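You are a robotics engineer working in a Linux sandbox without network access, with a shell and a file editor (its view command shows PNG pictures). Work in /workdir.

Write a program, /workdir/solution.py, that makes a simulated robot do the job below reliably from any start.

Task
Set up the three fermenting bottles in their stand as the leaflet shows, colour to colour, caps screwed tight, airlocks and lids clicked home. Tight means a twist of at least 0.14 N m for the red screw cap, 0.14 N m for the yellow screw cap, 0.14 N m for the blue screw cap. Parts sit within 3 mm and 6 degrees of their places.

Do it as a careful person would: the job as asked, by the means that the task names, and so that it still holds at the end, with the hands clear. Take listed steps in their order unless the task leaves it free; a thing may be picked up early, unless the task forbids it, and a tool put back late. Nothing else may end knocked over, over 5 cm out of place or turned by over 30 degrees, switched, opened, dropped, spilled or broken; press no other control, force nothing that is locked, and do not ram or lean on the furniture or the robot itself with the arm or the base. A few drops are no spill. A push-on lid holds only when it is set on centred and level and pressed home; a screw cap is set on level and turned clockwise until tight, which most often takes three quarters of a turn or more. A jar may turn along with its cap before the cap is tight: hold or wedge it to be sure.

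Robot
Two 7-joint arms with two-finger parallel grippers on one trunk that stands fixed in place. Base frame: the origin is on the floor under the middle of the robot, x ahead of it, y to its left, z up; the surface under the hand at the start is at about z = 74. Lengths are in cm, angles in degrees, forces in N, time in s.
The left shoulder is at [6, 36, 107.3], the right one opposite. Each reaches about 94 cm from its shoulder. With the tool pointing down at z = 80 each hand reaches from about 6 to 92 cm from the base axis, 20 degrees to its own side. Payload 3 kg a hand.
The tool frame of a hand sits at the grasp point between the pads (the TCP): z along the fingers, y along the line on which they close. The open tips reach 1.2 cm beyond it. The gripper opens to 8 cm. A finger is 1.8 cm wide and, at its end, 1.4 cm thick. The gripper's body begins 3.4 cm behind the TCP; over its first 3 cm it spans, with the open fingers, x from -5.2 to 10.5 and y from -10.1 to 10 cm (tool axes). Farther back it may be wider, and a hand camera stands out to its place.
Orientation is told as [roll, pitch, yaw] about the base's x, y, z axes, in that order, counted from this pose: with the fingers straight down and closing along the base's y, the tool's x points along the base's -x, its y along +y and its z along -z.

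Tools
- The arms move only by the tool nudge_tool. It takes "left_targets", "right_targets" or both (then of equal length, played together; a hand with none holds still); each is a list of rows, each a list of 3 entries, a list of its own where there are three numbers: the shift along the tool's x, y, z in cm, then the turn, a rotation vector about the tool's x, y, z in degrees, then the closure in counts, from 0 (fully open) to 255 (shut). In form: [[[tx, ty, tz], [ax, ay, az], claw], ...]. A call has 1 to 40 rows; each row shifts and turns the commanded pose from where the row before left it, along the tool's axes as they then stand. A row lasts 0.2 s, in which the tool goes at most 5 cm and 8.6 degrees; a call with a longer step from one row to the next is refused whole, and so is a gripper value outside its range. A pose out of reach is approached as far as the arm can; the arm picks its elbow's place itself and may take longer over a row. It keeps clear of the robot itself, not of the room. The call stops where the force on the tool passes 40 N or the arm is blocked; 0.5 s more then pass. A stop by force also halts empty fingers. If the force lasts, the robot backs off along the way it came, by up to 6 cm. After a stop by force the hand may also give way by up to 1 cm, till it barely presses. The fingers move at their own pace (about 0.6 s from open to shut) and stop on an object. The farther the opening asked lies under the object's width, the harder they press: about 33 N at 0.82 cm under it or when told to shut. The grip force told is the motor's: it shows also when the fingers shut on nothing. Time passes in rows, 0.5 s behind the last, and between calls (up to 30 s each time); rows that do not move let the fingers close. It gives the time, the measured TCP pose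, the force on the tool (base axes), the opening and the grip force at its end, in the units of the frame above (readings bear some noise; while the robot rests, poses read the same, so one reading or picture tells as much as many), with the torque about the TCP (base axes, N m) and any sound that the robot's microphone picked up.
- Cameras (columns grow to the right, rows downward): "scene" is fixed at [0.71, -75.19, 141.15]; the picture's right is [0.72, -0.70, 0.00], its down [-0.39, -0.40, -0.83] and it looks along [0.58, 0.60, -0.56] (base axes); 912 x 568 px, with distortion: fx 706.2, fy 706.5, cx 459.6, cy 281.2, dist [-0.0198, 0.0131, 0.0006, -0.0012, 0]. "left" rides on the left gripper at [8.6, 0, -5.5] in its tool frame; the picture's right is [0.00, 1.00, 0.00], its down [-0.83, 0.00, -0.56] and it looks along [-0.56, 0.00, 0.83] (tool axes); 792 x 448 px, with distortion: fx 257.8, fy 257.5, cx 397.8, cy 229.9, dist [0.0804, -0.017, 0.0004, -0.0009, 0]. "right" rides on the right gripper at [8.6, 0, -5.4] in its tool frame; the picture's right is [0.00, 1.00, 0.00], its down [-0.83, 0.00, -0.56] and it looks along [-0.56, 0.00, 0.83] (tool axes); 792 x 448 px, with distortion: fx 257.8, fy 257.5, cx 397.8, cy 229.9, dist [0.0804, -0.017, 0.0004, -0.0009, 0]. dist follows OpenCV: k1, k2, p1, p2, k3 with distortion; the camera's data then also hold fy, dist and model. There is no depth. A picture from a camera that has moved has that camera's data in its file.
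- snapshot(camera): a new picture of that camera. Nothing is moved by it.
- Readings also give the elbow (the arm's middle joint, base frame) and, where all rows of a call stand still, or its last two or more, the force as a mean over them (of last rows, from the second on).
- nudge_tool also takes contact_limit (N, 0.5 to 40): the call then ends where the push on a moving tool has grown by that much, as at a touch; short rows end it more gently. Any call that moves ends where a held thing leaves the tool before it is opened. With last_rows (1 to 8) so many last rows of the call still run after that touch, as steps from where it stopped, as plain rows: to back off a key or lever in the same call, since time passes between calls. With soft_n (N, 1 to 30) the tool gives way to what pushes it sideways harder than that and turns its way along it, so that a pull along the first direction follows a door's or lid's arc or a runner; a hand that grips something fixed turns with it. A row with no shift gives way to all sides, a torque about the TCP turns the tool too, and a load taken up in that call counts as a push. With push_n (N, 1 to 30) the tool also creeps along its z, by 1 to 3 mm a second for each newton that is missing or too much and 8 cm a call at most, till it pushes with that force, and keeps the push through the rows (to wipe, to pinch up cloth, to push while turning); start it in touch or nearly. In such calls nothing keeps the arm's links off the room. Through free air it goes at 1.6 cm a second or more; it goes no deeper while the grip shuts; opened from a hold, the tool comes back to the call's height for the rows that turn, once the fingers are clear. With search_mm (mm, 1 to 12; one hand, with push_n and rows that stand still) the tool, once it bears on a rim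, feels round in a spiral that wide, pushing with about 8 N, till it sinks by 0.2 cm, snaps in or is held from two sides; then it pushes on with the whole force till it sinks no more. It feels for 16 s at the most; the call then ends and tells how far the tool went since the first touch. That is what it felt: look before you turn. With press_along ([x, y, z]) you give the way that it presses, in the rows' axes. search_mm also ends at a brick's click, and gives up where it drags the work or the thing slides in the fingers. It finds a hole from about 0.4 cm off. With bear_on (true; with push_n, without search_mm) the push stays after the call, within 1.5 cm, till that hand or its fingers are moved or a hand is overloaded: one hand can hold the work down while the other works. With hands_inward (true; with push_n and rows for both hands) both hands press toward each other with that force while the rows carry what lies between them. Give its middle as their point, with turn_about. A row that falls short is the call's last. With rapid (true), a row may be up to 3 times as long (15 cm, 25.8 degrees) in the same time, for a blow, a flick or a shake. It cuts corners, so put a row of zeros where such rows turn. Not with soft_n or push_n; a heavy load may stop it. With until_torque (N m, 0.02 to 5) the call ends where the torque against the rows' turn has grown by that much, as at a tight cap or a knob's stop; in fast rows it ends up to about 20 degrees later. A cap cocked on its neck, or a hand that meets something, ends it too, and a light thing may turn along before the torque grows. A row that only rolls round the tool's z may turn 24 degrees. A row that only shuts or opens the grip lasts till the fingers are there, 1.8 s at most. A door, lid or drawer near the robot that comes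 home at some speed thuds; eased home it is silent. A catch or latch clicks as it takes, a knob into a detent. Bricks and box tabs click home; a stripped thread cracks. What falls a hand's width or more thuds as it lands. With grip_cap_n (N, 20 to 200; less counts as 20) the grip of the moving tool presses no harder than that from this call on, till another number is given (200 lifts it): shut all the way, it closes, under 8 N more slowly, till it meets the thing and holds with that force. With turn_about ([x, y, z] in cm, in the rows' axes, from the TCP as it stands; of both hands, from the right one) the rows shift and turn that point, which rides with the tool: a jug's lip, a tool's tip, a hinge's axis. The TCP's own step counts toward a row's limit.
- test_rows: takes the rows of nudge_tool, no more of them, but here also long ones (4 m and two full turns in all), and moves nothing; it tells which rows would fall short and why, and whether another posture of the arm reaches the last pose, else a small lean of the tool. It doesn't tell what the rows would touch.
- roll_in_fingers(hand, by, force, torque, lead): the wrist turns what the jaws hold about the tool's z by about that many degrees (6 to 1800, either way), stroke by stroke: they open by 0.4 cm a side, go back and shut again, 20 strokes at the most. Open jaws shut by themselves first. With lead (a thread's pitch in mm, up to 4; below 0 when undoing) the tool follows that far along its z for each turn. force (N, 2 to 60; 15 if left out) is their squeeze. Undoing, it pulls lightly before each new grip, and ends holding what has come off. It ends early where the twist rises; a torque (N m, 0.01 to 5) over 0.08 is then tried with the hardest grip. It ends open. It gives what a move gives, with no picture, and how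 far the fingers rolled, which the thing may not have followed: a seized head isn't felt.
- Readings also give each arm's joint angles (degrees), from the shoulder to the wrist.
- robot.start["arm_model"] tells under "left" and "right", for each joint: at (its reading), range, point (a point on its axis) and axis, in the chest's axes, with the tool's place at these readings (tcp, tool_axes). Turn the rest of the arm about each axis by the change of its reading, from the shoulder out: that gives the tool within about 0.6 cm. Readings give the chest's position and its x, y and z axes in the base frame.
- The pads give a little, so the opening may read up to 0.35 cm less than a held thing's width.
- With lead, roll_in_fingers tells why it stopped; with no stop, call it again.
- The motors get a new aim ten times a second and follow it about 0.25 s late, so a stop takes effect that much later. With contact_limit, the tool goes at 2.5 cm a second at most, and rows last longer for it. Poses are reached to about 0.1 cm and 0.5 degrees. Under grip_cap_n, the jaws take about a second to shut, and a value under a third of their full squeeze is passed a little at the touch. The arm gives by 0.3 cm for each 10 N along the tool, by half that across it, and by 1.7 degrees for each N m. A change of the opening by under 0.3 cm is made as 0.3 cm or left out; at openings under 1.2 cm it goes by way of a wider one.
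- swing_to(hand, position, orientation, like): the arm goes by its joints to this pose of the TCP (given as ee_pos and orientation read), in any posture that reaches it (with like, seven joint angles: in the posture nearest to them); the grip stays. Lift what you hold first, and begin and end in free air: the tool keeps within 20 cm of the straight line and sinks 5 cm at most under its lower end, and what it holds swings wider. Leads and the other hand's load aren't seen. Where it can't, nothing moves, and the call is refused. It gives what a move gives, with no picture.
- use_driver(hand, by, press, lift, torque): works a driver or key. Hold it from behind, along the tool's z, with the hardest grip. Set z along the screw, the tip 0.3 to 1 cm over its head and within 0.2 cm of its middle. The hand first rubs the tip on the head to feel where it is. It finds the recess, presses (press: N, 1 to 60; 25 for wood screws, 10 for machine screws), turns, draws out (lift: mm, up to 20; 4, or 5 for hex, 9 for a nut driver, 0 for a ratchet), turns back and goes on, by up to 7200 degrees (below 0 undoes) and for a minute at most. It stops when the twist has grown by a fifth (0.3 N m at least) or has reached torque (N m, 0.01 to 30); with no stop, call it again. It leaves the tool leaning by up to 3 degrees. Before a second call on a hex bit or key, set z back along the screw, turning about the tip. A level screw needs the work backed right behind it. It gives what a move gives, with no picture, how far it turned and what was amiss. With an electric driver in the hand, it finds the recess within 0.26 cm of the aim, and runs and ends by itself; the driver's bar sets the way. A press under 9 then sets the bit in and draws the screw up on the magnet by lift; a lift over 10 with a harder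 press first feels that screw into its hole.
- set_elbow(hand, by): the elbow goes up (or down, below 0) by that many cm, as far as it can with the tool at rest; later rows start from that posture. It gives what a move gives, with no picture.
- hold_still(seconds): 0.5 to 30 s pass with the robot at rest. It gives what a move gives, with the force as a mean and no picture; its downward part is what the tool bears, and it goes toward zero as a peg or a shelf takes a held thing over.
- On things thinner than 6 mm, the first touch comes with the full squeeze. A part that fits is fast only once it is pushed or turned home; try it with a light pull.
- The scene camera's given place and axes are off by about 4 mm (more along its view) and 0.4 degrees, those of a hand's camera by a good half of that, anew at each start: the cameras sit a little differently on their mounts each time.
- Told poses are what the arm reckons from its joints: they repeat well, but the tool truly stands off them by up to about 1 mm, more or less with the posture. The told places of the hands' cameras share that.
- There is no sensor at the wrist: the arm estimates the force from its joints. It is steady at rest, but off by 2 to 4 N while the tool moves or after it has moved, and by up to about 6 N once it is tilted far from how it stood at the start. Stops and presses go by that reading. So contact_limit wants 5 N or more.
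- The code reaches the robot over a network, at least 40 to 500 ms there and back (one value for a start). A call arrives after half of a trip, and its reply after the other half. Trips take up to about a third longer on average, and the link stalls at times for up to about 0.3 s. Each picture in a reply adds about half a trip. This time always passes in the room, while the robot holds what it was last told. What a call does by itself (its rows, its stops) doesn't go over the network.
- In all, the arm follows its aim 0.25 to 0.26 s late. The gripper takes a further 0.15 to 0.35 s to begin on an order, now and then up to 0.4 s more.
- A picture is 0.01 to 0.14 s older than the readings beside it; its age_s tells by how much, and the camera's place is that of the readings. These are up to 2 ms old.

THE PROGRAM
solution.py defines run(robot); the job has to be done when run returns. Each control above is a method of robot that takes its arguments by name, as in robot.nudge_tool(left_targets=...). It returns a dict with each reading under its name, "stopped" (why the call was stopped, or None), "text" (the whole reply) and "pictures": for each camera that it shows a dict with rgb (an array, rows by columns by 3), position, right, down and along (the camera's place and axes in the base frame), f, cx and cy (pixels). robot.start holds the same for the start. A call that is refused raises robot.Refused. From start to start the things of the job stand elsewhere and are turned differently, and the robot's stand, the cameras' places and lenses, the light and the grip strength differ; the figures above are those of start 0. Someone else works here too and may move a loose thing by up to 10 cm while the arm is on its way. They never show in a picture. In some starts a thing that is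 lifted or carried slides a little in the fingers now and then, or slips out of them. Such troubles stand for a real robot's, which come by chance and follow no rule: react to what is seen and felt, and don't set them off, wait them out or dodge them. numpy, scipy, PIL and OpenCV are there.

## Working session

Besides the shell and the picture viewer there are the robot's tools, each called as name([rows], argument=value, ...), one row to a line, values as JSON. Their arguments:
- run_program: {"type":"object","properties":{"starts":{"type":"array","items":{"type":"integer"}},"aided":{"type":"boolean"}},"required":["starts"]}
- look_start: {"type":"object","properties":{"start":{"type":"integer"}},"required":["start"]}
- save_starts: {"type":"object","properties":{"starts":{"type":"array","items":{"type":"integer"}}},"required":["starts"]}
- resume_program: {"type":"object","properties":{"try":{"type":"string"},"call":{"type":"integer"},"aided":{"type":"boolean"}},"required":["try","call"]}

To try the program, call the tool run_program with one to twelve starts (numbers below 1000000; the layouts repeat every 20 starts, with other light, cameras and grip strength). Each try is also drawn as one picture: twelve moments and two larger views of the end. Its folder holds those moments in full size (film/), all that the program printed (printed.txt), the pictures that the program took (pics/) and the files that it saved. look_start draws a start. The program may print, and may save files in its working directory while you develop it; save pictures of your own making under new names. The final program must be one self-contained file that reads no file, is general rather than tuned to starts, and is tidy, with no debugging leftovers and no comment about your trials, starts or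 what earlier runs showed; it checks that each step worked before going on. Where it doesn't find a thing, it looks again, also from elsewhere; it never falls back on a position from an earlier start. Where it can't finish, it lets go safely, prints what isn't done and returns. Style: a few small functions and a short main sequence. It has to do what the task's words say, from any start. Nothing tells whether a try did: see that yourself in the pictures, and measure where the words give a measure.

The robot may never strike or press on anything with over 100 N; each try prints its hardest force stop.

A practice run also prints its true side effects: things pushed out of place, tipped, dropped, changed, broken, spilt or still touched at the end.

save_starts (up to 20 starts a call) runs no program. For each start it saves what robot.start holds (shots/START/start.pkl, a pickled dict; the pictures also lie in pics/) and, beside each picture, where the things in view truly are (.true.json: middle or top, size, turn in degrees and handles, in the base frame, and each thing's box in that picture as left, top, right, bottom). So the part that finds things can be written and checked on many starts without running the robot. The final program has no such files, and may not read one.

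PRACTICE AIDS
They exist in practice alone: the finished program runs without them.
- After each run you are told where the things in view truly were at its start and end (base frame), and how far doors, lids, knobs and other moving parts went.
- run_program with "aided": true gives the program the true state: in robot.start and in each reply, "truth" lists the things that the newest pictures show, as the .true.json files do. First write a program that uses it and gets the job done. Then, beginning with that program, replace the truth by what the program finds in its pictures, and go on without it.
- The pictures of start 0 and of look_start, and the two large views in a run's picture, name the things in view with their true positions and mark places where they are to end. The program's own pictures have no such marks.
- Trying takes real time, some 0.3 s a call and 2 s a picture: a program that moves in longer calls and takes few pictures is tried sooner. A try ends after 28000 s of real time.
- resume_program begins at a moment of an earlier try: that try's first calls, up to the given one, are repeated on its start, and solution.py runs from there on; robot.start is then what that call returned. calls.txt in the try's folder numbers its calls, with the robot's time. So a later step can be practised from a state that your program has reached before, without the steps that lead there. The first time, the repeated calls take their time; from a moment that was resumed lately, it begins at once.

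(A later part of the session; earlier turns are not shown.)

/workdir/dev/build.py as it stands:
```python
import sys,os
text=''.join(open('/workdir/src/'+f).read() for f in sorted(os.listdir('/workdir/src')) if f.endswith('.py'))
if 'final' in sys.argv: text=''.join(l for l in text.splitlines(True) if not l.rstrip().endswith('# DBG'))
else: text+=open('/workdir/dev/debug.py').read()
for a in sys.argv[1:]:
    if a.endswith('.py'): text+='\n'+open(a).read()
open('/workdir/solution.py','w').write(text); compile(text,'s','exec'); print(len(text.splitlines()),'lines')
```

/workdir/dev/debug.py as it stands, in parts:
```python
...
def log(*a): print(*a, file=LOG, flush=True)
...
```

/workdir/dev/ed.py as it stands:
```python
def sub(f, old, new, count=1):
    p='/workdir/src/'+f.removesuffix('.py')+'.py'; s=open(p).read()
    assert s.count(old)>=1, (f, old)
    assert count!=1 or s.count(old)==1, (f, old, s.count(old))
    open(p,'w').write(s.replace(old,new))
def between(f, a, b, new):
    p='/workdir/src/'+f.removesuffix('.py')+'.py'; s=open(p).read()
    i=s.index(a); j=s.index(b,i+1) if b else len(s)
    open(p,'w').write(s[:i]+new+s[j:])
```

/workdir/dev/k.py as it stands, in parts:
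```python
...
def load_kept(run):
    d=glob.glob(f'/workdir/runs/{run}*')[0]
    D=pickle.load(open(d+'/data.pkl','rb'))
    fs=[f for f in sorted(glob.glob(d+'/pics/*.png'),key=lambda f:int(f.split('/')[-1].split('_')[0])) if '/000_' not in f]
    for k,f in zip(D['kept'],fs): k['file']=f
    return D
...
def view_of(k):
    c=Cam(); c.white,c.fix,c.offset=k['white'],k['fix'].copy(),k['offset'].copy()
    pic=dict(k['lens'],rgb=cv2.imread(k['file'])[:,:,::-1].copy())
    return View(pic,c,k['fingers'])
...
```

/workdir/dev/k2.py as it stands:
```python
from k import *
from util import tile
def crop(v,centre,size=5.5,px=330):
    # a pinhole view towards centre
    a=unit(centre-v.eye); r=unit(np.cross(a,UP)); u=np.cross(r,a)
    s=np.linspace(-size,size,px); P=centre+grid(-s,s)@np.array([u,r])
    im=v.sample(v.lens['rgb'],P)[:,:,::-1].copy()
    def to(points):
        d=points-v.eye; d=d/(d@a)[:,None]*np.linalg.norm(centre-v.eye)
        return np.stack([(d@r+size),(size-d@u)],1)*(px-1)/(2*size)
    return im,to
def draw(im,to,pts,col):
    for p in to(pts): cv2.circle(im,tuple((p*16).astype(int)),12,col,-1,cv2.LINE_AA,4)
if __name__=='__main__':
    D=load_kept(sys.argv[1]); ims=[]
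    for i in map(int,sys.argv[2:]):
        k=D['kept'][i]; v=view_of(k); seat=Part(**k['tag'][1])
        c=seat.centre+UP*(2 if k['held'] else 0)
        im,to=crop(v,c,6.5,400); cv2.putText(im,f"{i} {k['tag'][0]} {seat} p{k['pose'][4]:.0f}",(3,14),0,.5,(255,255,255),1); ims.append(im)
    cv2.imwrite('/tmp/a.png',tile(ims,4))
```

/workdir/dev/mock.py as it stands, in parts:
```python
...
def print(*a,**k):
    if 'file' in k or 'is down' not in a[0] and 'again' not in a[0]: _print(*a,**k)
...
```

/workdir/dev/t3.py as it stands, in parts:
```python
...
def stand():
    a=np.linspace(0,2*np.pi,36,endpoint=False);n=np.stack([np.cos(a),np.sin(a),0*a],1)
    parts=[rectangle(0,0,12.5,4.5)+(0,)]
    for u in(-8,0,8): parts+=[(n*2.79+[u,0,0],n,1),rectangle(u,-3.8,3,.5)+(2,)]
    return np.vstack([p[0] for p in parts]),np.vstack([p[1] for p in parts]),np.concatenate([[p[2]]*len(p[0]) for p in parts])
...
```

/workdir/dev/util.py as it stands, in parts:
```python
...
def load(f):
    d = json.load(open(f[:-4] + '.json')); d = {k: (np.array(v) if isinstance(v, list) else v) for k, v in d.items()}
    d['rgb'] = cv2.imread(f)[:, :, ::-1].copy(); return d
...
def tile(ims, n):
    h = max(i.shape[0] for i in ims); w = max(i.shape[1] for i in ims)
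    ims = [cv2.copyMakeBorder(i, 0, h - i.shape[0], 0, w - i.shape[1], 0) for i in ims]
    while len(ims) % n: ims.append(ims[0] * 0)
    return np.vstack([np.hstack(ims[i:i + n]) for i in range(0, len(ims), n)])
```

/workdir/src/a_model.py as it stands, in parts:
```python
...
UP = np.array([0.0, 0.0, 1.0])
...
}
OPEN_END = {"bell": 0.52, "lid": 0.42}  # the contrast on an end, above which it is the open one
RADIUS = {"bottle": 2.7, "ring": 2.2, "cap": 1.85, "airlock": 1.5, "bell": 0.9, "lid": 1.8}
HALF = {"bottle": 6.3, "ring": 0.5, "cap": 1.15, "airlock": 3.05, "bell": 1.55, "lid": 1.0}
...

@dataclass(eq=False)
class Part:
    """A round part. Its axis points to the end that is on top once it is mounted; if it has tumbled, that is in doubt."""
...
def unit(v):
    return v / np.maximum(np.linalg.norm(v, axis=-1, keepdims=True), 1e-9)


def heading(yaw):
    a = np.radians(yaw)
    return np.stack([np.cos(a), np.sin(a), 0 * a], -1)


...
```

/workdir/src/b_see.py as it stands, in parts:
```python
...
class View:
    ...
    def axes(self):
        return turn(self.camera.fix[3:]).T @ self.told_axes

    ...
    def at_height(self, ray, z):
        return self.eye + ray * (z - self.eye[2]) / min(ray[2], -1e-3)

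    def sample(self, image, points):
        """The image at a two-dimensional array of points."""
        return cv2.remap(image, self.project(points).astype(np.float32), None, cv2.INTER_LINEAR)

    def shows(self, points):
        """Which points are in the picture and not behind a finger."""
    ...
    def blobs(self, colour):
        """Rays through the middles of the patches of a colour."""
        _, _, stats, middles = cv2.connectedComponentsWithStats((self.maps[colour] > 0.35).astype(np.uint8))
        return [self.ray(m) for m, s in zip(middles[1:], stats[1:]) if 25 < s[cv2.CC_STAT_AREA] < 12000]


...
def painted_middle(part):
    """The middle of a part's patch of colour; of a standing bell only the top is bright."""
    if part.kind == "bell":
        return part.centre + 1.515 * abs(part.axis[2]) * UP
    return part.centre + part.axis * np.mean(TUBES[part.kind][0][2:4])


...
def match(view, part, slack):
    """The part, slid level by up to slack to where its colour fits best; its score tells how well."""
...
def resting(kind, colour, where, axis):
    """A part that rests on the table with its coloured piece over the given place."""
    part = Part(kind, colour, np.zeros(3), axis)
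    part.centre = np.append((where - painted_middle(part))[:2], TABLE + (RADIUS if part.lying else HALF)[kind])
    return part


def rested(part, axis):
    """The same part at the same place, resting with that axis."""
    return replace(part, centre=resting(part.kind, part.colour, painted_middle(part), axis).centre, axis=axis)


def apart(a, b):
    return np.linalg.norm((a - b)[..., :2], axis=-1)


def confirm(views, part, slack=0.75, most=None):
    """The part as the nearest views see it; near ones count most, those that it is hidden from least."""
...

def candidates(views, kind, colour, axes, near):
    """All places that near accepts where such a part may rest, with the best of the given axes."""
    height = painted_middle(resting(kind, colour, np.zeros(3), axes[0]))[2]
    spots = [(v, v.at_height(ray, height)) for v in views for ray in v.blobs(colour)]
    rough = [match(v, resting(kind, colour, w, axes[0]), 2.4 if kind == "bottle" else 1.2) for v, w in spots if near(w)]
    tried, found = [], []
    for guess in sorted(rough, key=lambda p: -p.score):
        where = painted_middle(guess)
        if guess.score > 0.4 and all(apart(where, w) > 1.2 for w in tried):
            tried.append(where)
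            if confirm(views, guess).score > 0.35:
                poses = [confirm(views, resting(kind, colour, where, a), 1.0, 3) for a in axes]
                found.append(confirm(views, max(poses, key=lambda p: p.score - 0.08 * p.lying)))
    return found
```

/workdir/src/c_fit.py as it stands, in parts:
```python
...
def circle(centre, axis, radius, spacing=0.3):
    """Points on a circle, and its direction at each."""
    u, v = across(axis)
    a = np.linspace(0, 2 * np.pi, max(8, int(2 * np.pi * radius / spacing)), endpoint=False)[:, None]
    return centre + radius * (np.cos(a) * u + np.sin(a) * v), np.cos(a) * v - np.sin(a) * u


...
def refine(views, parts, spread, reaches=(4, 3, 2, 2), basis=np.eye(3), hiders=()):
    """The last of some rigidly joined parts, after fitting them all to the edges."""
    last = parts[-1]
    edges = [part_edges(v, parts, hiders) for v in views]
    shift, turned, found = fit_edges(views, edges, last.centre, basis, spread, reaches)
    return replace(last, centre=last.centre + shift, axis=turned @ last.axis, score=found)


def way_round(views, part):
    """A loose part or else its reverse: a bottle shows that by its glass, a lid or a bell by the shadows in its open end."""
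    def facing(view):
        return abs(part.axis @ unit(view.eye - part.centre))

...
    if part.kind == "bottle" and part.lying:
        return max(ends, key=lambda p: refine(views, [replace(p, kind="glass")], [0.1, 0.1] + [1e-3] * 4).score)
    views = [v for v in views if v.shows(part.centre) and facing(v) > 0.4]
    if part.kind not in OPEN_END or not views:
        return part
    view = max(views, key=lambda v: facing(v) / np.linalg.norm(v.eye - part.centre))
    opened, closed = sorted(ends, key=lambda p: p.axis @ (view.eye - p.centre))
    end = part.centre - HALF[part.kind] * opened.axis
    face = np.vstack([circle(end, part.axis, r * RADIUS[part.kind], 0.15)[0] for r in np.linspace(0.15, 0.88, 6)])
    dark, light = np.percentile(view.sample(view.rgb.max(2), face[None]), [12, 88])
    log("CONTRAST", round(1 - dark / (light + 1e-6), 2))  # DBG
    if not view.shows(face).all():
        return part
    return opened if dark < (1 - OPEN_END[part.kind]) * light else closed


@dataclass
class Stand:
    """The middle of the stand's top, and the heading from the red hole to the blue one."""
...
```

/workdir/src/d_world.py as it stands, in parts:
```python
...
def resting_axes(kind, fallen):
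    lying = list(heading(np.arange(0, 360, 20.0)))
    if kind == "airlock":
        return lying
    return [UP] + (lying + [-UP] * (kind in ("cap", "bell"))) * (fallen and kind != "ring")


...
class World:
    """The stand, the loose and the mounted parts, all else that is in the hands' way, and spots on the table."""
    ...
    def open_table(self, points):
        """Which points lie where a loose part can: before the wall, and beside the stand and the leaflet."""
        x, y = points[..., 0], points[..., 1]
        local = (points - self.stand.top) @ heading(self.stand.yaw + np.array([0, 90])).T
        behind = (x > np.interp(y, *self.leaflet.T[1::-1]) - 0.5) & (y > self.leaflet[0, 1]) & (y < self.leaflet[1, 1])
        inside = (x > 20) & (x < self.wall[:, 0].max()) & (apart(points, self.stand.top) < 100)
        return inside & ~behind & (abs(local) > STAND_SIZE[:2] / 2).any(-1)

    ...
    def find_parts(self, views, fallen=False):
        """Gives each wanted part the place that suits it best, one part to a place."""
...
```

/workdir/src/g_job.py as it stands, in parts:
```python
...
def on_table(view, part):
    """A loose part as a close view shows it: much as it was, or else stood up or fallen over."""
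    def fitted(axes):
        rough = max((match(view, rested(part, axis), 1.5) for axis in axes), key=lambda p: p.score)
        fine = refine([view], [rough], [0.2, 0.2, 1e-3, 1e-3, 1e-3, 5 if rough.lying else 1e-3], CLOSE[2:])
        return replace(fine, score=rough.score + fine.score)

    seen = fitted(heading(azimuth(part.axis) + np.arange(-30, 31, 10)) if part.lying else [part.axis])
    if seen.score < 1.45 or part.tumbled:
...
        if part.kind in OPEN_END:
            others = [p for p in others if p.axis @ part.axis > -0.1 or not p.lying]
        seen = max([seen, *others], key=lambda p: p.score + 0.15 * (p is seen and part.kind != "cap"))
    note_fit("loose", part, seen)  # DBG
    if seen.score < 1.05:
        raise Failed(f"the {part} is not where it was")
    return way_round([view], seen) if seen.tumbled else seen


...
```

View /tmp/a.png

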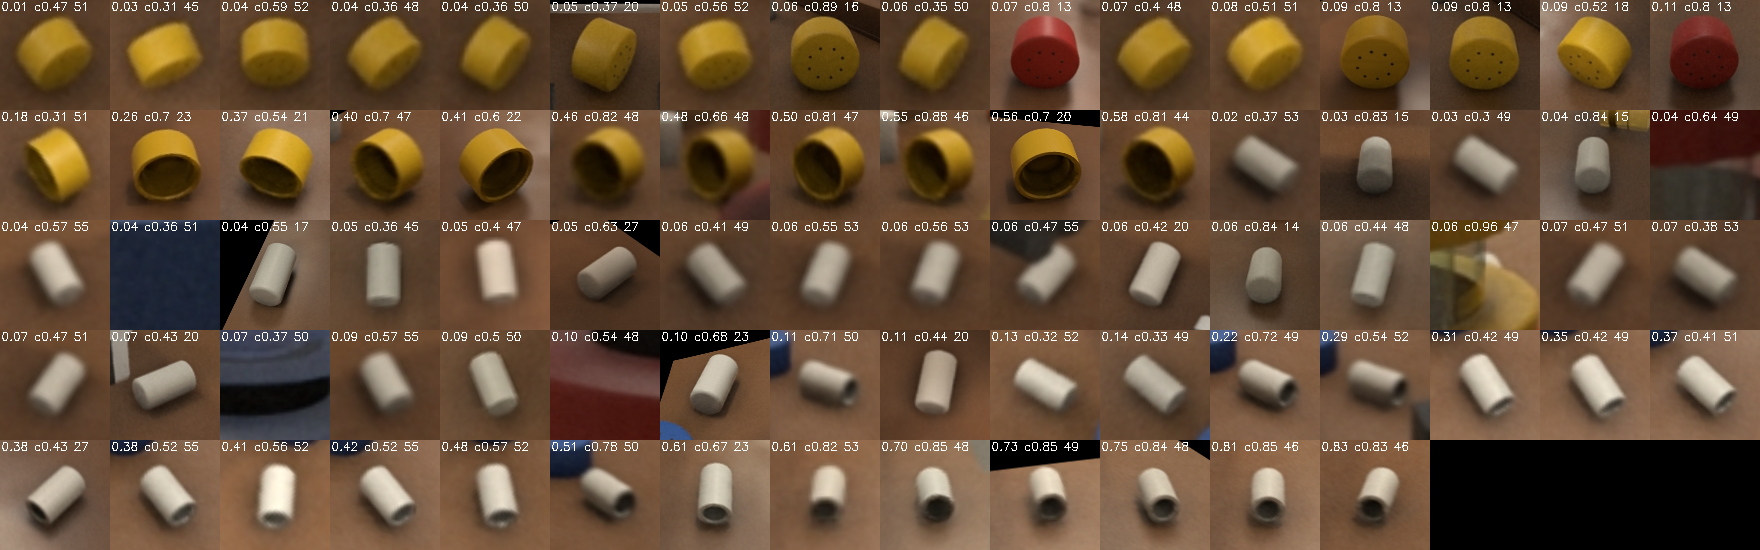

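```bash
cd /workdir/dev; export OMP_NUM_THREADS=1; python - <<'E'
from ed import *
sub('a_model','''OPEN_END = {"bell": 0.52, "lid": 0.42}  # the contrast on an end, above which it is the open one
''','''CUPS = ("bell", "lid")  # their outline is the same either way round
''')
sub('g_job','OPEN_END','CUPS')
between('c_fit','def way_round','@dataclass','''def way_round(views, part):
    """A loose part or else its reverse: a bottle shows that by its glass, a cup by the rings of shadow in its open end."""
    def facing(view):
        return abs(part.axis @ unit(view.eye - part.centre))

    ends = [rested(part, part.axis), rested(part, -part.axis)]
    if part.kind == "bottle" and part.lying:
        return max(ends, key=lambda p: refine(views, [replace(p, kind="glass")], [0.1, 0.1] + [1e-3] * 4).score)
    views = [v for v in views if v.shows(part.centre) and facing(v) > 0.4]
    if part.kind not in CUPS or not views:
        return part
    view = max(views, key=lambda v: facing(v) / np.linalg.norm(v.eye - part.centre))
    opened, closed = sorted(ends, key=lambda p: p.axis @ (view.eye - p.centre))
    spokes = circle(np.zeros(3), part.axis, RADIUS[part.kind], 0.15)[0]
    face = part.centre - HALF[part.kind] * opened.axis + np.multiply.outer(np.linspace(0.1, 0.85, 12), spokes)
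    rings = np.median(view.sample(view.rgb.max(2), face), 1)
    log("CONTRAST", round(1 - rings.min() / (rings.max() + 1e-6), 2))  # DBG
    if not view.shows(face).all():
        return part
    return opened if rings.min() < 0.79 * rings.max() else closed


''')
E
cat > n10.py <<'E'
from n2 import *
# bells in tours
for run in sys.argv[1:]:
    D=load_kept(run); W=D['world']; w=World(Stand(*W['stand']),W['leaflet'],W['wall'],W['clutter']); K=D['kept']
    tours=[i for i in range(len(K)-9) if all(abs(k['pose'][2]-110)<1 and abs(k['pose'][4]-15)<1 for k in K[i:i+10]) and K[i]['side']=='left' and K[i+3]['side']=='left']
    for i in tours[1:3]+tours[-1:]:
        vs=[view_of(k) for k in K[i:i+10]]
        T={tuple(np.round(t['centre'],0)):t['tilt'] for k in K[i:i+10] for t in k['truth'] if 'bell' in t['name'] and t['centre'][2]<80}
        t0=time.time(); C=[way_round(vs,p) if p.lying else p for p in candidates(vs,'bell','white',resting_axes('bell',True),w.open_table)]
        print(run,i,'truth',{tuple(map(int,a)):b for a,b in T.items()},round(time.time()-t0,1)); print('   ',[(p.centre.round(1).tolist(),p.axis.round(1).tolist(),round(float(p.score),2)) for p in sorted(C,key=lambda p:-p.score)[:5]])
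E
python n10.py 027_start101 027_start103 027_start106
```

```text
027_start101 41 truth {} 6.6
    [([57.4, -27.9, 75.6], [0.0, 0.0, 1.0], 0.87), ([52.2, -22.7, 74.9], [0.2, -1.0, -0.0], 0.73), ([63.1, -95.8, 75.6], [0.0, 0.0, 1.0], 0.52), ([45.1, -94.0, 75.6], [0.0, 0.0, 1.0], 0.5), ([49.4, -88.3, 75.6], [0.0, 0.0, 1.0], 0.48)]
027_start101 109 truth {} 4.5
    [([41.3, -72.2, 75.6], [0.0, 0.0, 1.0], 0.53), ([45.2, -94.1, 75.6], [0.0, 0.0, 1.0], 0.48), ([49.3, -88.3, 75.6], [0.0, 0.0, 1.0], 0.48), ([63.1, -95.8, 75.6], [0.0, 0.0, 1.0], 0.47), ([49.8, -87.3, 75.5], [0.0, 0.0, 1.0], 0.47)]
027_start101 305 truth {} 4.8
    [([54.2, -96.3, 74.9], [-0.9, 0.3, 0.0], 0.57), ([70.6, 101.3, 75.6], [0.0, 0.0, 1.0], 0.54), ([45.1, -94.2, 75.6], [0.0, 0.0, 1.0], 0.49), ([49.4, -89.2, 75.6], [0.0, 0.0, 1.0], 0.46), ([49.6, -87.6, 75.6], [0.0, 0.0, 1.0], 0.45)]
027_start103 47 truth {(69, -54, 76): 0, (64, 20, 75): 90, (51, -50, 75): 90} 5.1
    [([69.0, -53.7, 75.6], [0.0, 0.0, 1.0], 0.85), ([50.6, -50.5, 74.9], [0.5, -0.9, -0.0], 0.73), ([54.1, -97.7, 75.6], [0.0, 0.0, 1.0], 0.48), ([54.3, -97.3, 75.6], [0.0, 0.0, 1.0], 0.48), ([49.8, -103.3, 75.5], [0.0, 0.0, 1.0], 0.44)]
027_start103 77 truth {(69, -54, 76): 0, (64, 20, 75): 90, (51, -50, 75): 90} 4.6
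    [([69.1, -53.6, 75.5], [0.0, 0.0, 1.0], 0.84), ([50.7, -50.5, 74.9], [0.5, -0.9, -0.0], 0.74), ([54.1, -97.7, 75.6], [0.0, 0.0, 1.0], 0.48), ([54.4, -96.9, 75.6], [0.0, 0.0, 1.0], 0.44), ([49.7, -103.3, 75.6], [0.0, 0.0, 1.0], 0.43)]
027_start103 221 truth {(64, 20, 75): 90, (51, -50, 75): 90} 5.3
    [([50.6, -50.5, 74.9], [0.5, -0.9, -0.0], 0.74), ([54.1, -97.7, 75.6], [0.0, 0.0, 1.0], 0.48), ([54.4, -97.3, 75.6], [0.0, 0.0, 1.0], 0.47), ([49.8, -103.3, 75.6], [0.0, 0.0, 1.0], 0.43), ([76.3, -4.6, 75.6], [0.0, 0.0, 1.0], 0.35)]
027_start106 54 truth {(52, -31, 75): 90, (66, -32, 76): 0, (60, -8, 76): 180} 5.0
    [([65.6, -32.2, 75.5], [0.0, 0.0, 1.0], 0.86), ([52.2, -30.7, 74.9], [-0.2, -1.0, 0.0], 0.72), ([52.2, -30.9, 74.9], [-0.2, -1.0, -0.0], 0.72), ([38.4, 89.2, 75.6], [0.0, 0.0, 1.0], 0.65), ([57.0, 97.8, 75.6], [0.0, 0.0, 1.0], 0.48)]
027_start106 109 truth {(52, -31, 75): 90, (66, -32, 76): 0, (60, -8, 76): 180} 4.9
    [([65.6, -32.2, 75.6], [0.0, 0.0, 1.0], 0.86), ([52.2, -30.7, 74.9], [-0.2, -1.0, 0.0], 0.72), ([52.2, -30.7, 74.9], [-0.2, -1.0, 0.0], 0.72), ([38.4, 89.3, 75.6], [0.0, 0.0, 1.0], 0.54), ([56.9, 97.9, 75.6], [0.0, 0.0, 1.0], 0.53)]
027_start106 194 truth {(60, -8, 76): 180} 3.3
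    [([60.1, -8.2, 75.6], [-0.0, -0.0, -1.0], 0.68), ([35.2, 84.9, 75.6], [0.0, 0.0, 1.0], 0.6), ([64.7, 97.9, 75.6], [0.0, 0.0, 1.0], 0.44)]
```

```bash
cd /workdir/dev; export OMP_NUM_THREADS=1; cat > n11.py <<'E'
from n2 import *
import json
P=np.array([t['centre'] for f in glob.glob('/workdir/shots/*/pics/*.true.json') for t in (lambda j:j if isinstance(j,list) else j.get('things',j))(json.load(open(f))) if any(n in t['name'] for n in ('bell','lid','cap','ring','airlock','brew'))])
print(P.min(0),P.max(0))
ims=[]
for run,i,c,ax in (('027_start103',47,(64,20,74.9),heading(180.)),('027_start106',54,(60,-8,75.55),-UP),('027_start106',54,(38.4,89.2,75.55),UP)):
    D=load_kept(run); W=D['world']; w=World(Stand(*W['stand']),W['leaflet'],W['wall'],W['clutter']); K=D['kept']; c=np.array(c,float)
    T=[t for k in K[i:i+10] for t in k['truth'] if 'bell' in t['name'] and apart(np.array(t['centre']),c)<2]
    if T: c=np.array(T[0]['centre'])
    vs=[view_of(k) for k in K[i:i+10]]; vs=sorted((v for v in vs if v.shows(c)),key=lambda v:apart(v.eye,c))[:8]
    print(run,w.open_table(c),w.leaflet[:,:2].round(1).tolist())
    for v in vs+vs[-1:]*(8-len(vs)):
        im,to=crop(v,c,5,200); b=min([apart(v.at_height(r,c[2]),c) for r in v.blobs('white')],default=99)
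        cv2.putText(im,f"{match(v,Part('bell','white',c,ax),1).score:.2f} up {match(v,resting('bell','white',c,UP),1.2).score:.2f} b{b:.1f}",(2,12),0,.42,(255,255,255),1); ims.append(im)
cv2.imwrite('/tmp/a.png',tile(ims,8))
E
python n11.py
```

```text
[ 32.7 -70.7  74.5] [87.  44.7 80.3]
027_start103 True [[77.5, -27.5], [77.5, 15.5]]
027_start106 True [[77.5, -27.5], [77.5, 16.0]]
027_start106 True [[77.5, -27.5], [77.5, 16.0]]
```

View /tmp/a.png

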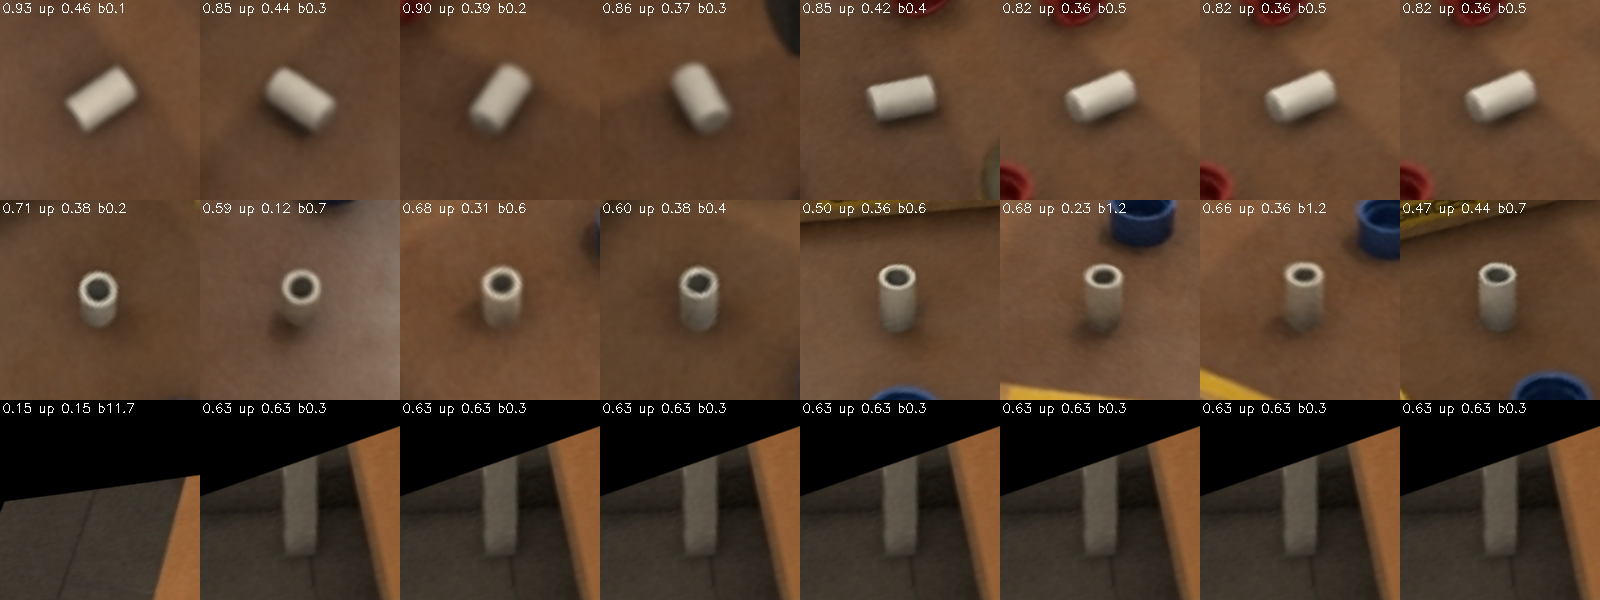

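```bash
cd /workdir/dev; export OMP_NUM_THREADS=1; python - <<'E'
from ed import *
between('b_see','def candidates',None,'''def candidates(views, kind, colour, axes, near):
    """All places that near accepts where such a part may rest, with the best of the given axes."""
    rough, tried, found = [], [], []
    for axis in axes[:-1:4] + axes[-1:]:
        height = painted_middle(resting(kind, colour, np.zeros(3), axis))[2]
        spots = [(v, v.at_height(ray, height)) for v in views for ray in v.blobs(colour)]
        rough += [match(v, resting(kind, colour, w, axis), 2.4 if kind == "bottle" else 1.2) for v, w in spots if near(w)]
    for guess in sorted(rough, key=lambda p: -p.score):
        if guess.score > 0.4 and all(apart(painted_middle(guess), w) > 1.2 for w in tried):
            tried.append(painted_middle(guess))
            if confirm(views, guess).score > 0.35:
                poses = [confirm(views, rested(guess, axis), 1.0, 3) for axis in axes]
                found.append(confirm(views, max(poses, key=lambda p: p.score - 0.08 * p.lying)))
    return found


''')
sub('d_world','''(apart(points, self.stand.top) < 100)''','''(y > -88) & (y < 64)''')
sub('d_world','''"""Which points lie where a loose part can: before the wall, and beside the stand and the leaflet."""''','''"""Which points lie where a loose part can: within reach, before the wall, and beside the stand and the leaflet."""''')
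E
python n10.py 027_start101 027_start103 027_start106; cat mock.py | head -80
```

```text
027_start101 41 truth {} 14.9
    [([57.4, -27.9, 75.5], [0.0, 0.0, 1.0], 0.88), ([57.4, -27.9, 75.6], [0.0, 0.0, 1.0], 0.87), ([52.2, -22.7, 74.9], [0.2, -1.0, -0.0], 0.73), ([52.2, -22.7, 74.9], [0.2, -1.0, -0.0], 0.73), ([48.2, -16.6, 75.5], [-0.0, -0.0, -1.0], 0.7)]
027_start101 109 truth {} 11.0
    [([48.3, -16.6, 75.6], [-0.0, -0.0, -1.0], 0.71), ([41.3, -72.2, 75.6], [0.0, 0.0, 1.0], 0.53), ([47.8, 26.6, 74.9], [-0.5, -0.9, -0.0], 0.5), ([49.8, -87.3, 75.5], [0.0, 0.0, 1.0], 0.47)]
027_start101 305 truth {} 11.8
    [([48.2, -16.5, 75.6], [-0.0, -0.0, -1.0], 0.68), ([49.6, -87.6, 75.6], [0.0, 0.0, 1.0], 0.45), ([40.9, -78.3, 75.6], [0.0, 0.0, 1.0], 0.34), ([67.2, -4.7, 75.6], [-0.0, -0.0, -1.0], 0.02)]
027_start103 47 truth {(69, -54, 76): 0, (64, 20, 75): 90, (51, -50, 75): 90} 12.2
    [([69.0, -53.7, 75.6], [0.0, 0.0, 1.0], 0.85), ([50.5, -50.4, 74.9], [0.5, -0.9, 0.0], 0.76)]
027_start103 77 truth {(69, -54, 76): 0, (64, 20, 75): 90, (51, -50, 75): 90} 13.8
    [([69.1, -53.6, 75.5], [0.0, 0.0, 1.0], 0.84), ([50.6, -50.4, 74.9], [0.5, -0.9, 0.0], 0.77)]
027_start103 221 truth {(64, 20, 75): 90, (51, -50, 75): 90} 12.9
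    [([50.5, -50.4, 74.9], [0.5, -0.9, 0.0], 0.76), ([76.3, -4.6, 75.6], [0.0, 0.0, 1.0], 0.35), ([63.7, -28.4, 75.6], [0.0, 0.0, 1.0], 0.03)]
027_start106 54 truth {(52, -31, 75): 90, (66, -32, 76): 0, (60, -8, 76): 180} 15.4
    [([65.5, -32.2, 75.6], [0.0, 0.0, 1.0], 0.87), ([65.6, -32.2, 75.5], [0.0, 0.0, 1.0], 0.86), ([52.2, -30.7, 74.9], [-0.2, -1.0, 0.0], 0.72), ([52.2, -30.9, 74.9], [-0.2, -1.0, -0.0], 0.72), ([60.1, -8.3, 75.6], [-0.0, -0.0, -1.0], 0.65)]
027_start106 109 truth {(52, -31, 75): 90, (66, -32, 76): 0, (60, -8, 76): 180} 13.4
    [([65.6, -32.2, 75.6], [0.0, 0.0, 1.0], 0.86), ([65.6, -32.2, 75.6], [0.0, 0.0, 1.0], 0.85), ([52.2, -30.7, 74.9], [-0.2, -1.0, 0.0], 0.72), ([52.2, -30.7, 74.9], [-0.2, -1.0, 0.0], 0.72), ([60.2, -8.3, 75.6], [-0.0, -0.0, -1.0], 0.63)]
027_start106 194 truth {(60, -8, 76): 180} 10.8
    [([60.1, -8.2, 75.6], [-0.0, -0.0, -1.0], 0.68), ([46.7, -86.3, 75.6], [0.0, 0.0, 1.0], 0.14)]
# dry run of the job logic: ideal kinematics, perception patched
import os,sys,pickle,time
os.makedirs('/tmp/mock',exist_ok=True); os.chdir('/tmp/mock')
exec(''.join(open('/workdir/src/'+f).read() for f in sorted(os.listdir('/workdir/src')) if f.endswith('.py'))+open('/workdir/dev/debug.py').read())
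class Mock:
    Refused=RuntimeError
    def __init__(s,l):
        s.start=pickle.load(open(f'/workdir/shots/{l}/start.pkl','rb')); s.t=0; s.calls=0; s.pics=0; s.tests=0
        s.p={a:np.array(s.start[a+'_ee_pos'],float) for a in('left','right')}
        s.R={a:frame(np.array([0,0,0,*s.start[a+'_orientation']],float)) for a in s.p}
        s.w={a:8.0 for a in s.p}; s.j={a:s.start[a+'_joint angles'][6] for a in s.p}; s.yaw={a:0.0 for a in s.p}
    def reply(s):
        r=dict(stopped=None,time_s=round(s.t,1))
        for a,arm in zip(s.p,ARMS):
            e=Rotation.from_matrix(s.R[a]*[-1,1,-1]).as_euler('xyz',degrees=True)
            r.update({a+'_ee_pos':s.p[a].copy(),a+'_orientation':e,a+'_opening':s.w[a],a+'_wrist_force':[0,0,26 if STATE.get('stroke') else 0],a+'_ft_torque':[0,0,STATE.get('tz',0)],
              a+'_joint angles':[0]*6+[arm.twist(np.array([*s.p[a],*e[:2],e[2]+360*round((s.yaw[a]-e[2])/360)]))*arm.sign-45]})
        return r
    def nudge_tool(s,left_targets=None,right_targets=None,contact_limit=None):
        a='left' if left_targets else 'right'; rows=left_targets or right_targets; assert len(rows)<=40; s.calls+=1
        for t,r,c in rows:
            assert np.linalg.norm(t)<=5 and np.linalg.norm(r)<=8.6,(t,r); assert 0<=c<=255
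            s.p[a]=s.p[a]+s.R[a]@t; s.R[a]=s.R[a]@turn(r); s.t+=0.2
            y=Rotation.from_matrix(s.R[a]*[-1,1,-1]).as_euler('xyz',degrees=True)[2]; s.yaw[a]+=(y-s.yaw[a]+180)%360-180
            s.w[a]=STATE['width'] if c==255 else 8*(1-c/255)
        s.t+=0.8
        r=s.reply()
        if contact_limit: r['heard']='snap'
        return r
    def test_rows(s,**k): s.tests+=1; assert len(list(k.values())[0])<=40; return {}
    def snapshot(s,camera): s.pics+=1; return dict(pictures={camera:s.start['pictures'][camera]})
ARMS=[]
def survey(arms):
    ARMS[:]=arms
    d=pickle.load(open(f'/tmp/v{L}.pkl','rb')); w=World(Stand(*d['stand']),d['leaflet'],d['wall'])
    w.loose=[Part(*p) for p in d['loose']]; w.find_spots()
    global relief
    relief=lambda v:d['tops'][d['tops'][:,2]<83]
    global rack; rack=lambda *a:d.get('rack',np.empty((0,3)))
    w.find_clutter(None)
    for arm in arms: arm.go(raised(arm.aim, 110 - arm.aim[2]), rest_pose(arm), pace=FAST)
    return w
_match,_refine,_pick,_stroke,_mount,_if=match,refine,pick,stroke,mount,in_fingers
REAL='real' in sys.argv
def match(view,part,slack):
    if REAL: _match(view,part,slack)
    return replace(part,score=1.0)
def refine(views,parts,*a,**k):
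    if REAL: _refine(views,parts,*a,**k)
    return replace(parts[-1],score=1.0)
if not REAL: Stand.refined=lambda s,*a,**k:replace(s,score=1.0)
def pick(arm,world,part,grasp): STATE['width']=span(in_tool(grasp,part)); return _pick(arm,world,part,grasp)
def stroke(arm,start,length):
    STATE['width']=3.6; STATE['stroke']=1; r=_stroke(arm,start,length); STATE['tz']=STATE.get('tz',0)+0.1; STATE['stroke']=0; OUT.append(f'[{length:.0f}]') if length<170 else 0; return r
def tour(*a): return []
World.follow_stand=lambda *a:None
World.find_parts=lambda *a,**k:None
_log=log
def log(*a):
    _log(*a)
    if a[0]=='SHIFT': OUT.append(f'SHIFT {a[1]} {a[2][:2].round()} p{a[4][4]:.0f} {a[5]:.1f};')
    if a[0]=='FETCH' and a[5]>2.8: OUT.append(f'{a[1]} {a[2][:2].round()} p{a[4][4]:.0f} {a[5]};')
    if a[0]=='FAILED': OUT.append(f'FAILED {a[1]};')
_print=print
def print(*a,**k):
    if 'file' in k or 'is down' not in a[0] and 'again' not in a[0]: _print(*a,**k)
for L in [int(a) for a in sys.argv[1:] if a.isdigit()]:
    OUT=[]; m=Mock(L); t0=time.process_time(); KEPT.clear(); run(m)
    _print(L,'time',round(m.t),'calls',m.calls,'tests',m.tests,'pics',m.pics,'cpu',round(time.process_time()-t0),' '.join(OUT),flush=True)
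```

```bash
cd /workdir/dev; export OMP_NUM_THREADS=1; python - <<'E'
from n2 import *
D=load_kept('027_start103'); K=D['kept']; W=D['world']; w=World(Stand(*W['stand']),W['leaflet'],W['wall'],W['clutter'])
vs=[view_of(k) for k in K[47:57]]; c=np.array([64.,20,74.9])
print(w.stand, w.open_table(c))
axes=resting_axes('bell',True)
C=candidates(vs,'bell','white',axes,lambda p:apart(p,c)<4); print(C)
g=Part('bell','white',c,heading(180.))
print([(round(match(v,g,1).score,2),round(apart(v.eye,c))) for v in vs if v.shows(c)]); print(confirm(vs,g))
print([t for k in K[47:57] for t in k['truth'] if 'bell' in t['name'] and t['centre'][1]>10][:1])
E
```

```text
Stand(top=array([ 61.17, -13.82,  77.  ]), yaw=np.float64(-6.780701221676021), score=0.0) True
[]
[(0.86, 34), (0.89, 28), (0.91, 12), (0.86, 25), (0.83, 52), (0.84, 44)]
white bell
[{'name': 'airlock bell', 'centre': [64.4, 20.3, 74.9], 'size': [1.8, 1.8, 3.1], 'yaw': -90.0, 'tilt': 90, 'foot_top_z': [73.6, 76.2]}]
```

```bash
cd /workdir/dev; export OMP_NUM_THREADS=1; python - <<'E'
from ed import *
sub('b_see','''    for axis in axes[:-1:4] + axes[-1:]:
''','''    for axis in [a for a in axes if a[2]] + [a for a in axes if not a[2]][:9:2]:
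''')
E
python n10.py 027_start103 | cut -c1-260; cat > n12.py <<'E'
from n2 import *
# first survey: parts found against those of the run
for d in sorted(glob.glob('/workdir/runs/'+sys.argv[1]+'*')):
    run=d.split('/')[-1]; D=load_kept(run); W=D['world']; w=World(Stand(*W['stand']),W['leaflet'],W['wall'],W['clutter']); K=D['kept']
    for k in K[:10]: k['fix'],k['offset']=W['cams'][k['side']]
    vs=[view_of(k) for k in K[:10]]; t0=time.time(); w.find_parts(vs,len(sys.argv)>2); old=[Part(*p) for p in W['loose']]
    bad=[(str(p),p.centre.round(1),p.axis.round(1),round(p.score,2)) for p in w.loose if not any(str(o)==str(p) and apart(o.centre,p.centre)<0.6 and o.axis@p.axis>0.9 for o in old)]
    print(run,len(w.loose),len(old),round(time.time()-t0),'min',round(min(p.score for p in w.loose),2),bad,flush=True)
E
(python n12.py 021 > /tmp/o1 &  python n12.py 022 f > /tmp/o2; wait); cat /tmp/o1 /tmp/o2
```

```text
027_start103 47 truth {(69, -54, 76): 0, (64, 20, 75): 90, (51, -50, 75): 90} 14.4
    [([64.5, 20.3, 74.9], [-1.0, 0.0, 0.0], 0.87), ([69.0, -53.7, 75.6], [0.0, 0.0, 1.0], 0.85), ([50.5, -50.4, 74.9], [0.5, -0.9, 0.0], 0.76)]
027_start103 77 truth {(69, -54, 76): 0, (64, 20, 75): 90, (51, -50, 75): 90} 13.7
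    [([64.5, 20.3, 74.9], [-1.0, 0.0, 0.0], 0.88), ([69.1, -53.6, 75.5], [0.0, 0.0, 1.0], 0.84), ([50.6, -50.4, 74.9], [0.5, -0.9, 0.0], 0.77)]
027_start103 221 truth {(64, 20, 75): 90, (51, -50, 75): 90} 14.6
    [([64.6, 20.3, 74.9], [-1.0, 0.0, 0.0], 0.88), ([50.5, -50.4, 74.9], [0.5, -0.9, 0.0], 0.76), ([49.0, 42.7, 74.9], [-1.0, 0.0, 0.0], 0.36), ([76.3, -4.6, 75.6], [0.0, 0.0, 1.0], 0.35), ([63.7, -28.4, 75.6], [0.0, 0.0, 1.0], 0.03)]
Still running in the background as job /tmp/bash_jobs.1000/fb835b4b2ed6 (pid 10317).
```

```bash
cat /tmp/o1 /tmp/o2
```

```text
021_start81 18 18 21 min 0.8 []
021_start83 18 18 25 min 0.77 []
021_start85 18 18 20 min 0.72 []
021_start86 18 18 24 min 0.8 []
021_start87 18 18 20 min 0.79 []
021_start89 18 18 24 min 0.8 []
021_start91 18 18 21 min 0.77 []
021_start93 18 18 21 min 0.72 []
021_start95 18 18 22 min 0.75 []
021_start97 18 18 18 min 0.8 []
022_start102 18 18 117 min 0.8 [('yellow cap', array([ 62.5, -23.1,  75.1]), array([-0., -0., -1.]), np.float64(0.95)), ('red cap', array([ 67.4, -11.8,  75.2]), array([-0., -0., -1.]), np.float64(0.86)), ('blue cap', array([58.1, 34.8, 75.2]), array([-0., -0., -1.]), np.float64(0.85)), ('yellow lid', array([51.3, 39.2, 75. ]), array([0., 0., 1.]), np.float64(0.81))]
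022_start104 18 18 108 min 0.82 [('yellow cap', array([65.2, 41. , 75.2]), array([-0., -0., -1.]), np.float64(0.9))]
022_start108 18 18 104 min 0.77 [('yellow cap', array([55.5,  8. , 75.1]), array([-0., -0., -1.]), np.float64(0.87)), ('blue cap', array([48.7, 31.4, 75.2]), array([-0., -0., -1.]), np.float64(0.87))]
022_start110 18 18 110 min 0.81 [('yellow cap', array([ 78.9, -42.3,  75.2]), array([-0., -0., -1.]), np.float64(0.92)), ('red cap', array([63.6, 28.2, 75.2]), array([-0., -0., -1.]), np.float64(0.88)), ('blue cap', array([53.3, 37.4, 75.2]), array([-0., -0., -1.]), np.float64(0.85)), ('yellow lid', array([55.8, 13.8, 75. ]), array([0., 0., 1.]), np.float64(0.82))]
022_start112 18 18 109 min 0.8 [('yellow cap', array([ 76.7, -33.5,  75.2]), array([-0., -0., -1.]), np.float64(0.93)), ('yellow lid', array([54.2, 34.3, 75. ]), array([0., 0., 1.]), np.float64(0.84))]
```

```bash
cd /workdir/dev; export OMP_NUM_THREADS=1; python - <<'E'
from ed import *
sub('d_world','''(kind in ("cap", "bell"))) *''','''(kind == "bell")) *''')
sub('g_job','''        others = [replace(fitted([axis]), tumbled=True) for axis in [*resting_axes(part.kind, fallen=True), -seen.axis]]
        if part.kind in CUPS:
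            others = [p for p in others if p.axis @ part.axis > -0.1 or not p.lying]
        seen''','''        axes = resting_axes(part.kind, fallen=True) + [-UP, -seen.axis] * (part.kind == "cap")
        others = [replace(fitted([a]), tumbled=True) for a in axes if part.kind not in CUPS or a[2] or a @ part.axis > -0.1]
        seen''')
E
(python n12.py 022_start10 f > /tmp/o2 & python mock.py 0 3 7 > /tmp/o1; wait); cat /tmp/o1 /tmp/o2
```

```text
0 time 1092 calls 459 tests 117 pics 63 cpu 55 SHIFT yellow ring [87. 23.] p46 2.7; SHIFT yellow airlock [ 57. -32.] p20 0.5; SHIFT red airlock [ 60. -55.] p12 0.3; blue airlock [ 85. -45.] p20 3.47;
3 time 1009 calls 441 tests 109 pics 62 cpu 44 SHIFT red airlock [ 82. -52.] p12 0.6; SHIFT blue airlock [ 58. -33.] p20 0.4;
7 time 1127 calls 470 tests 118 pics 64 cpu 80 SHIFT yellow airlock [ 67. -21.] p0 0.8; SHIFT yellow airlock [ 60. -40.] p20 0.6; SHIFT red airlock [ 67. -34.] p0 1.6; SHIFT blue airlock [ 75. -45.] p0 2.2;
022_start102 18 18 112 min 0.8 []
022_start104 18 18 102 min 0.79 []
022_start108 18 18 97 min 0.77 []
```

```bash
cd /workdir; python dev/build.py
```

```text
1518 lines
```

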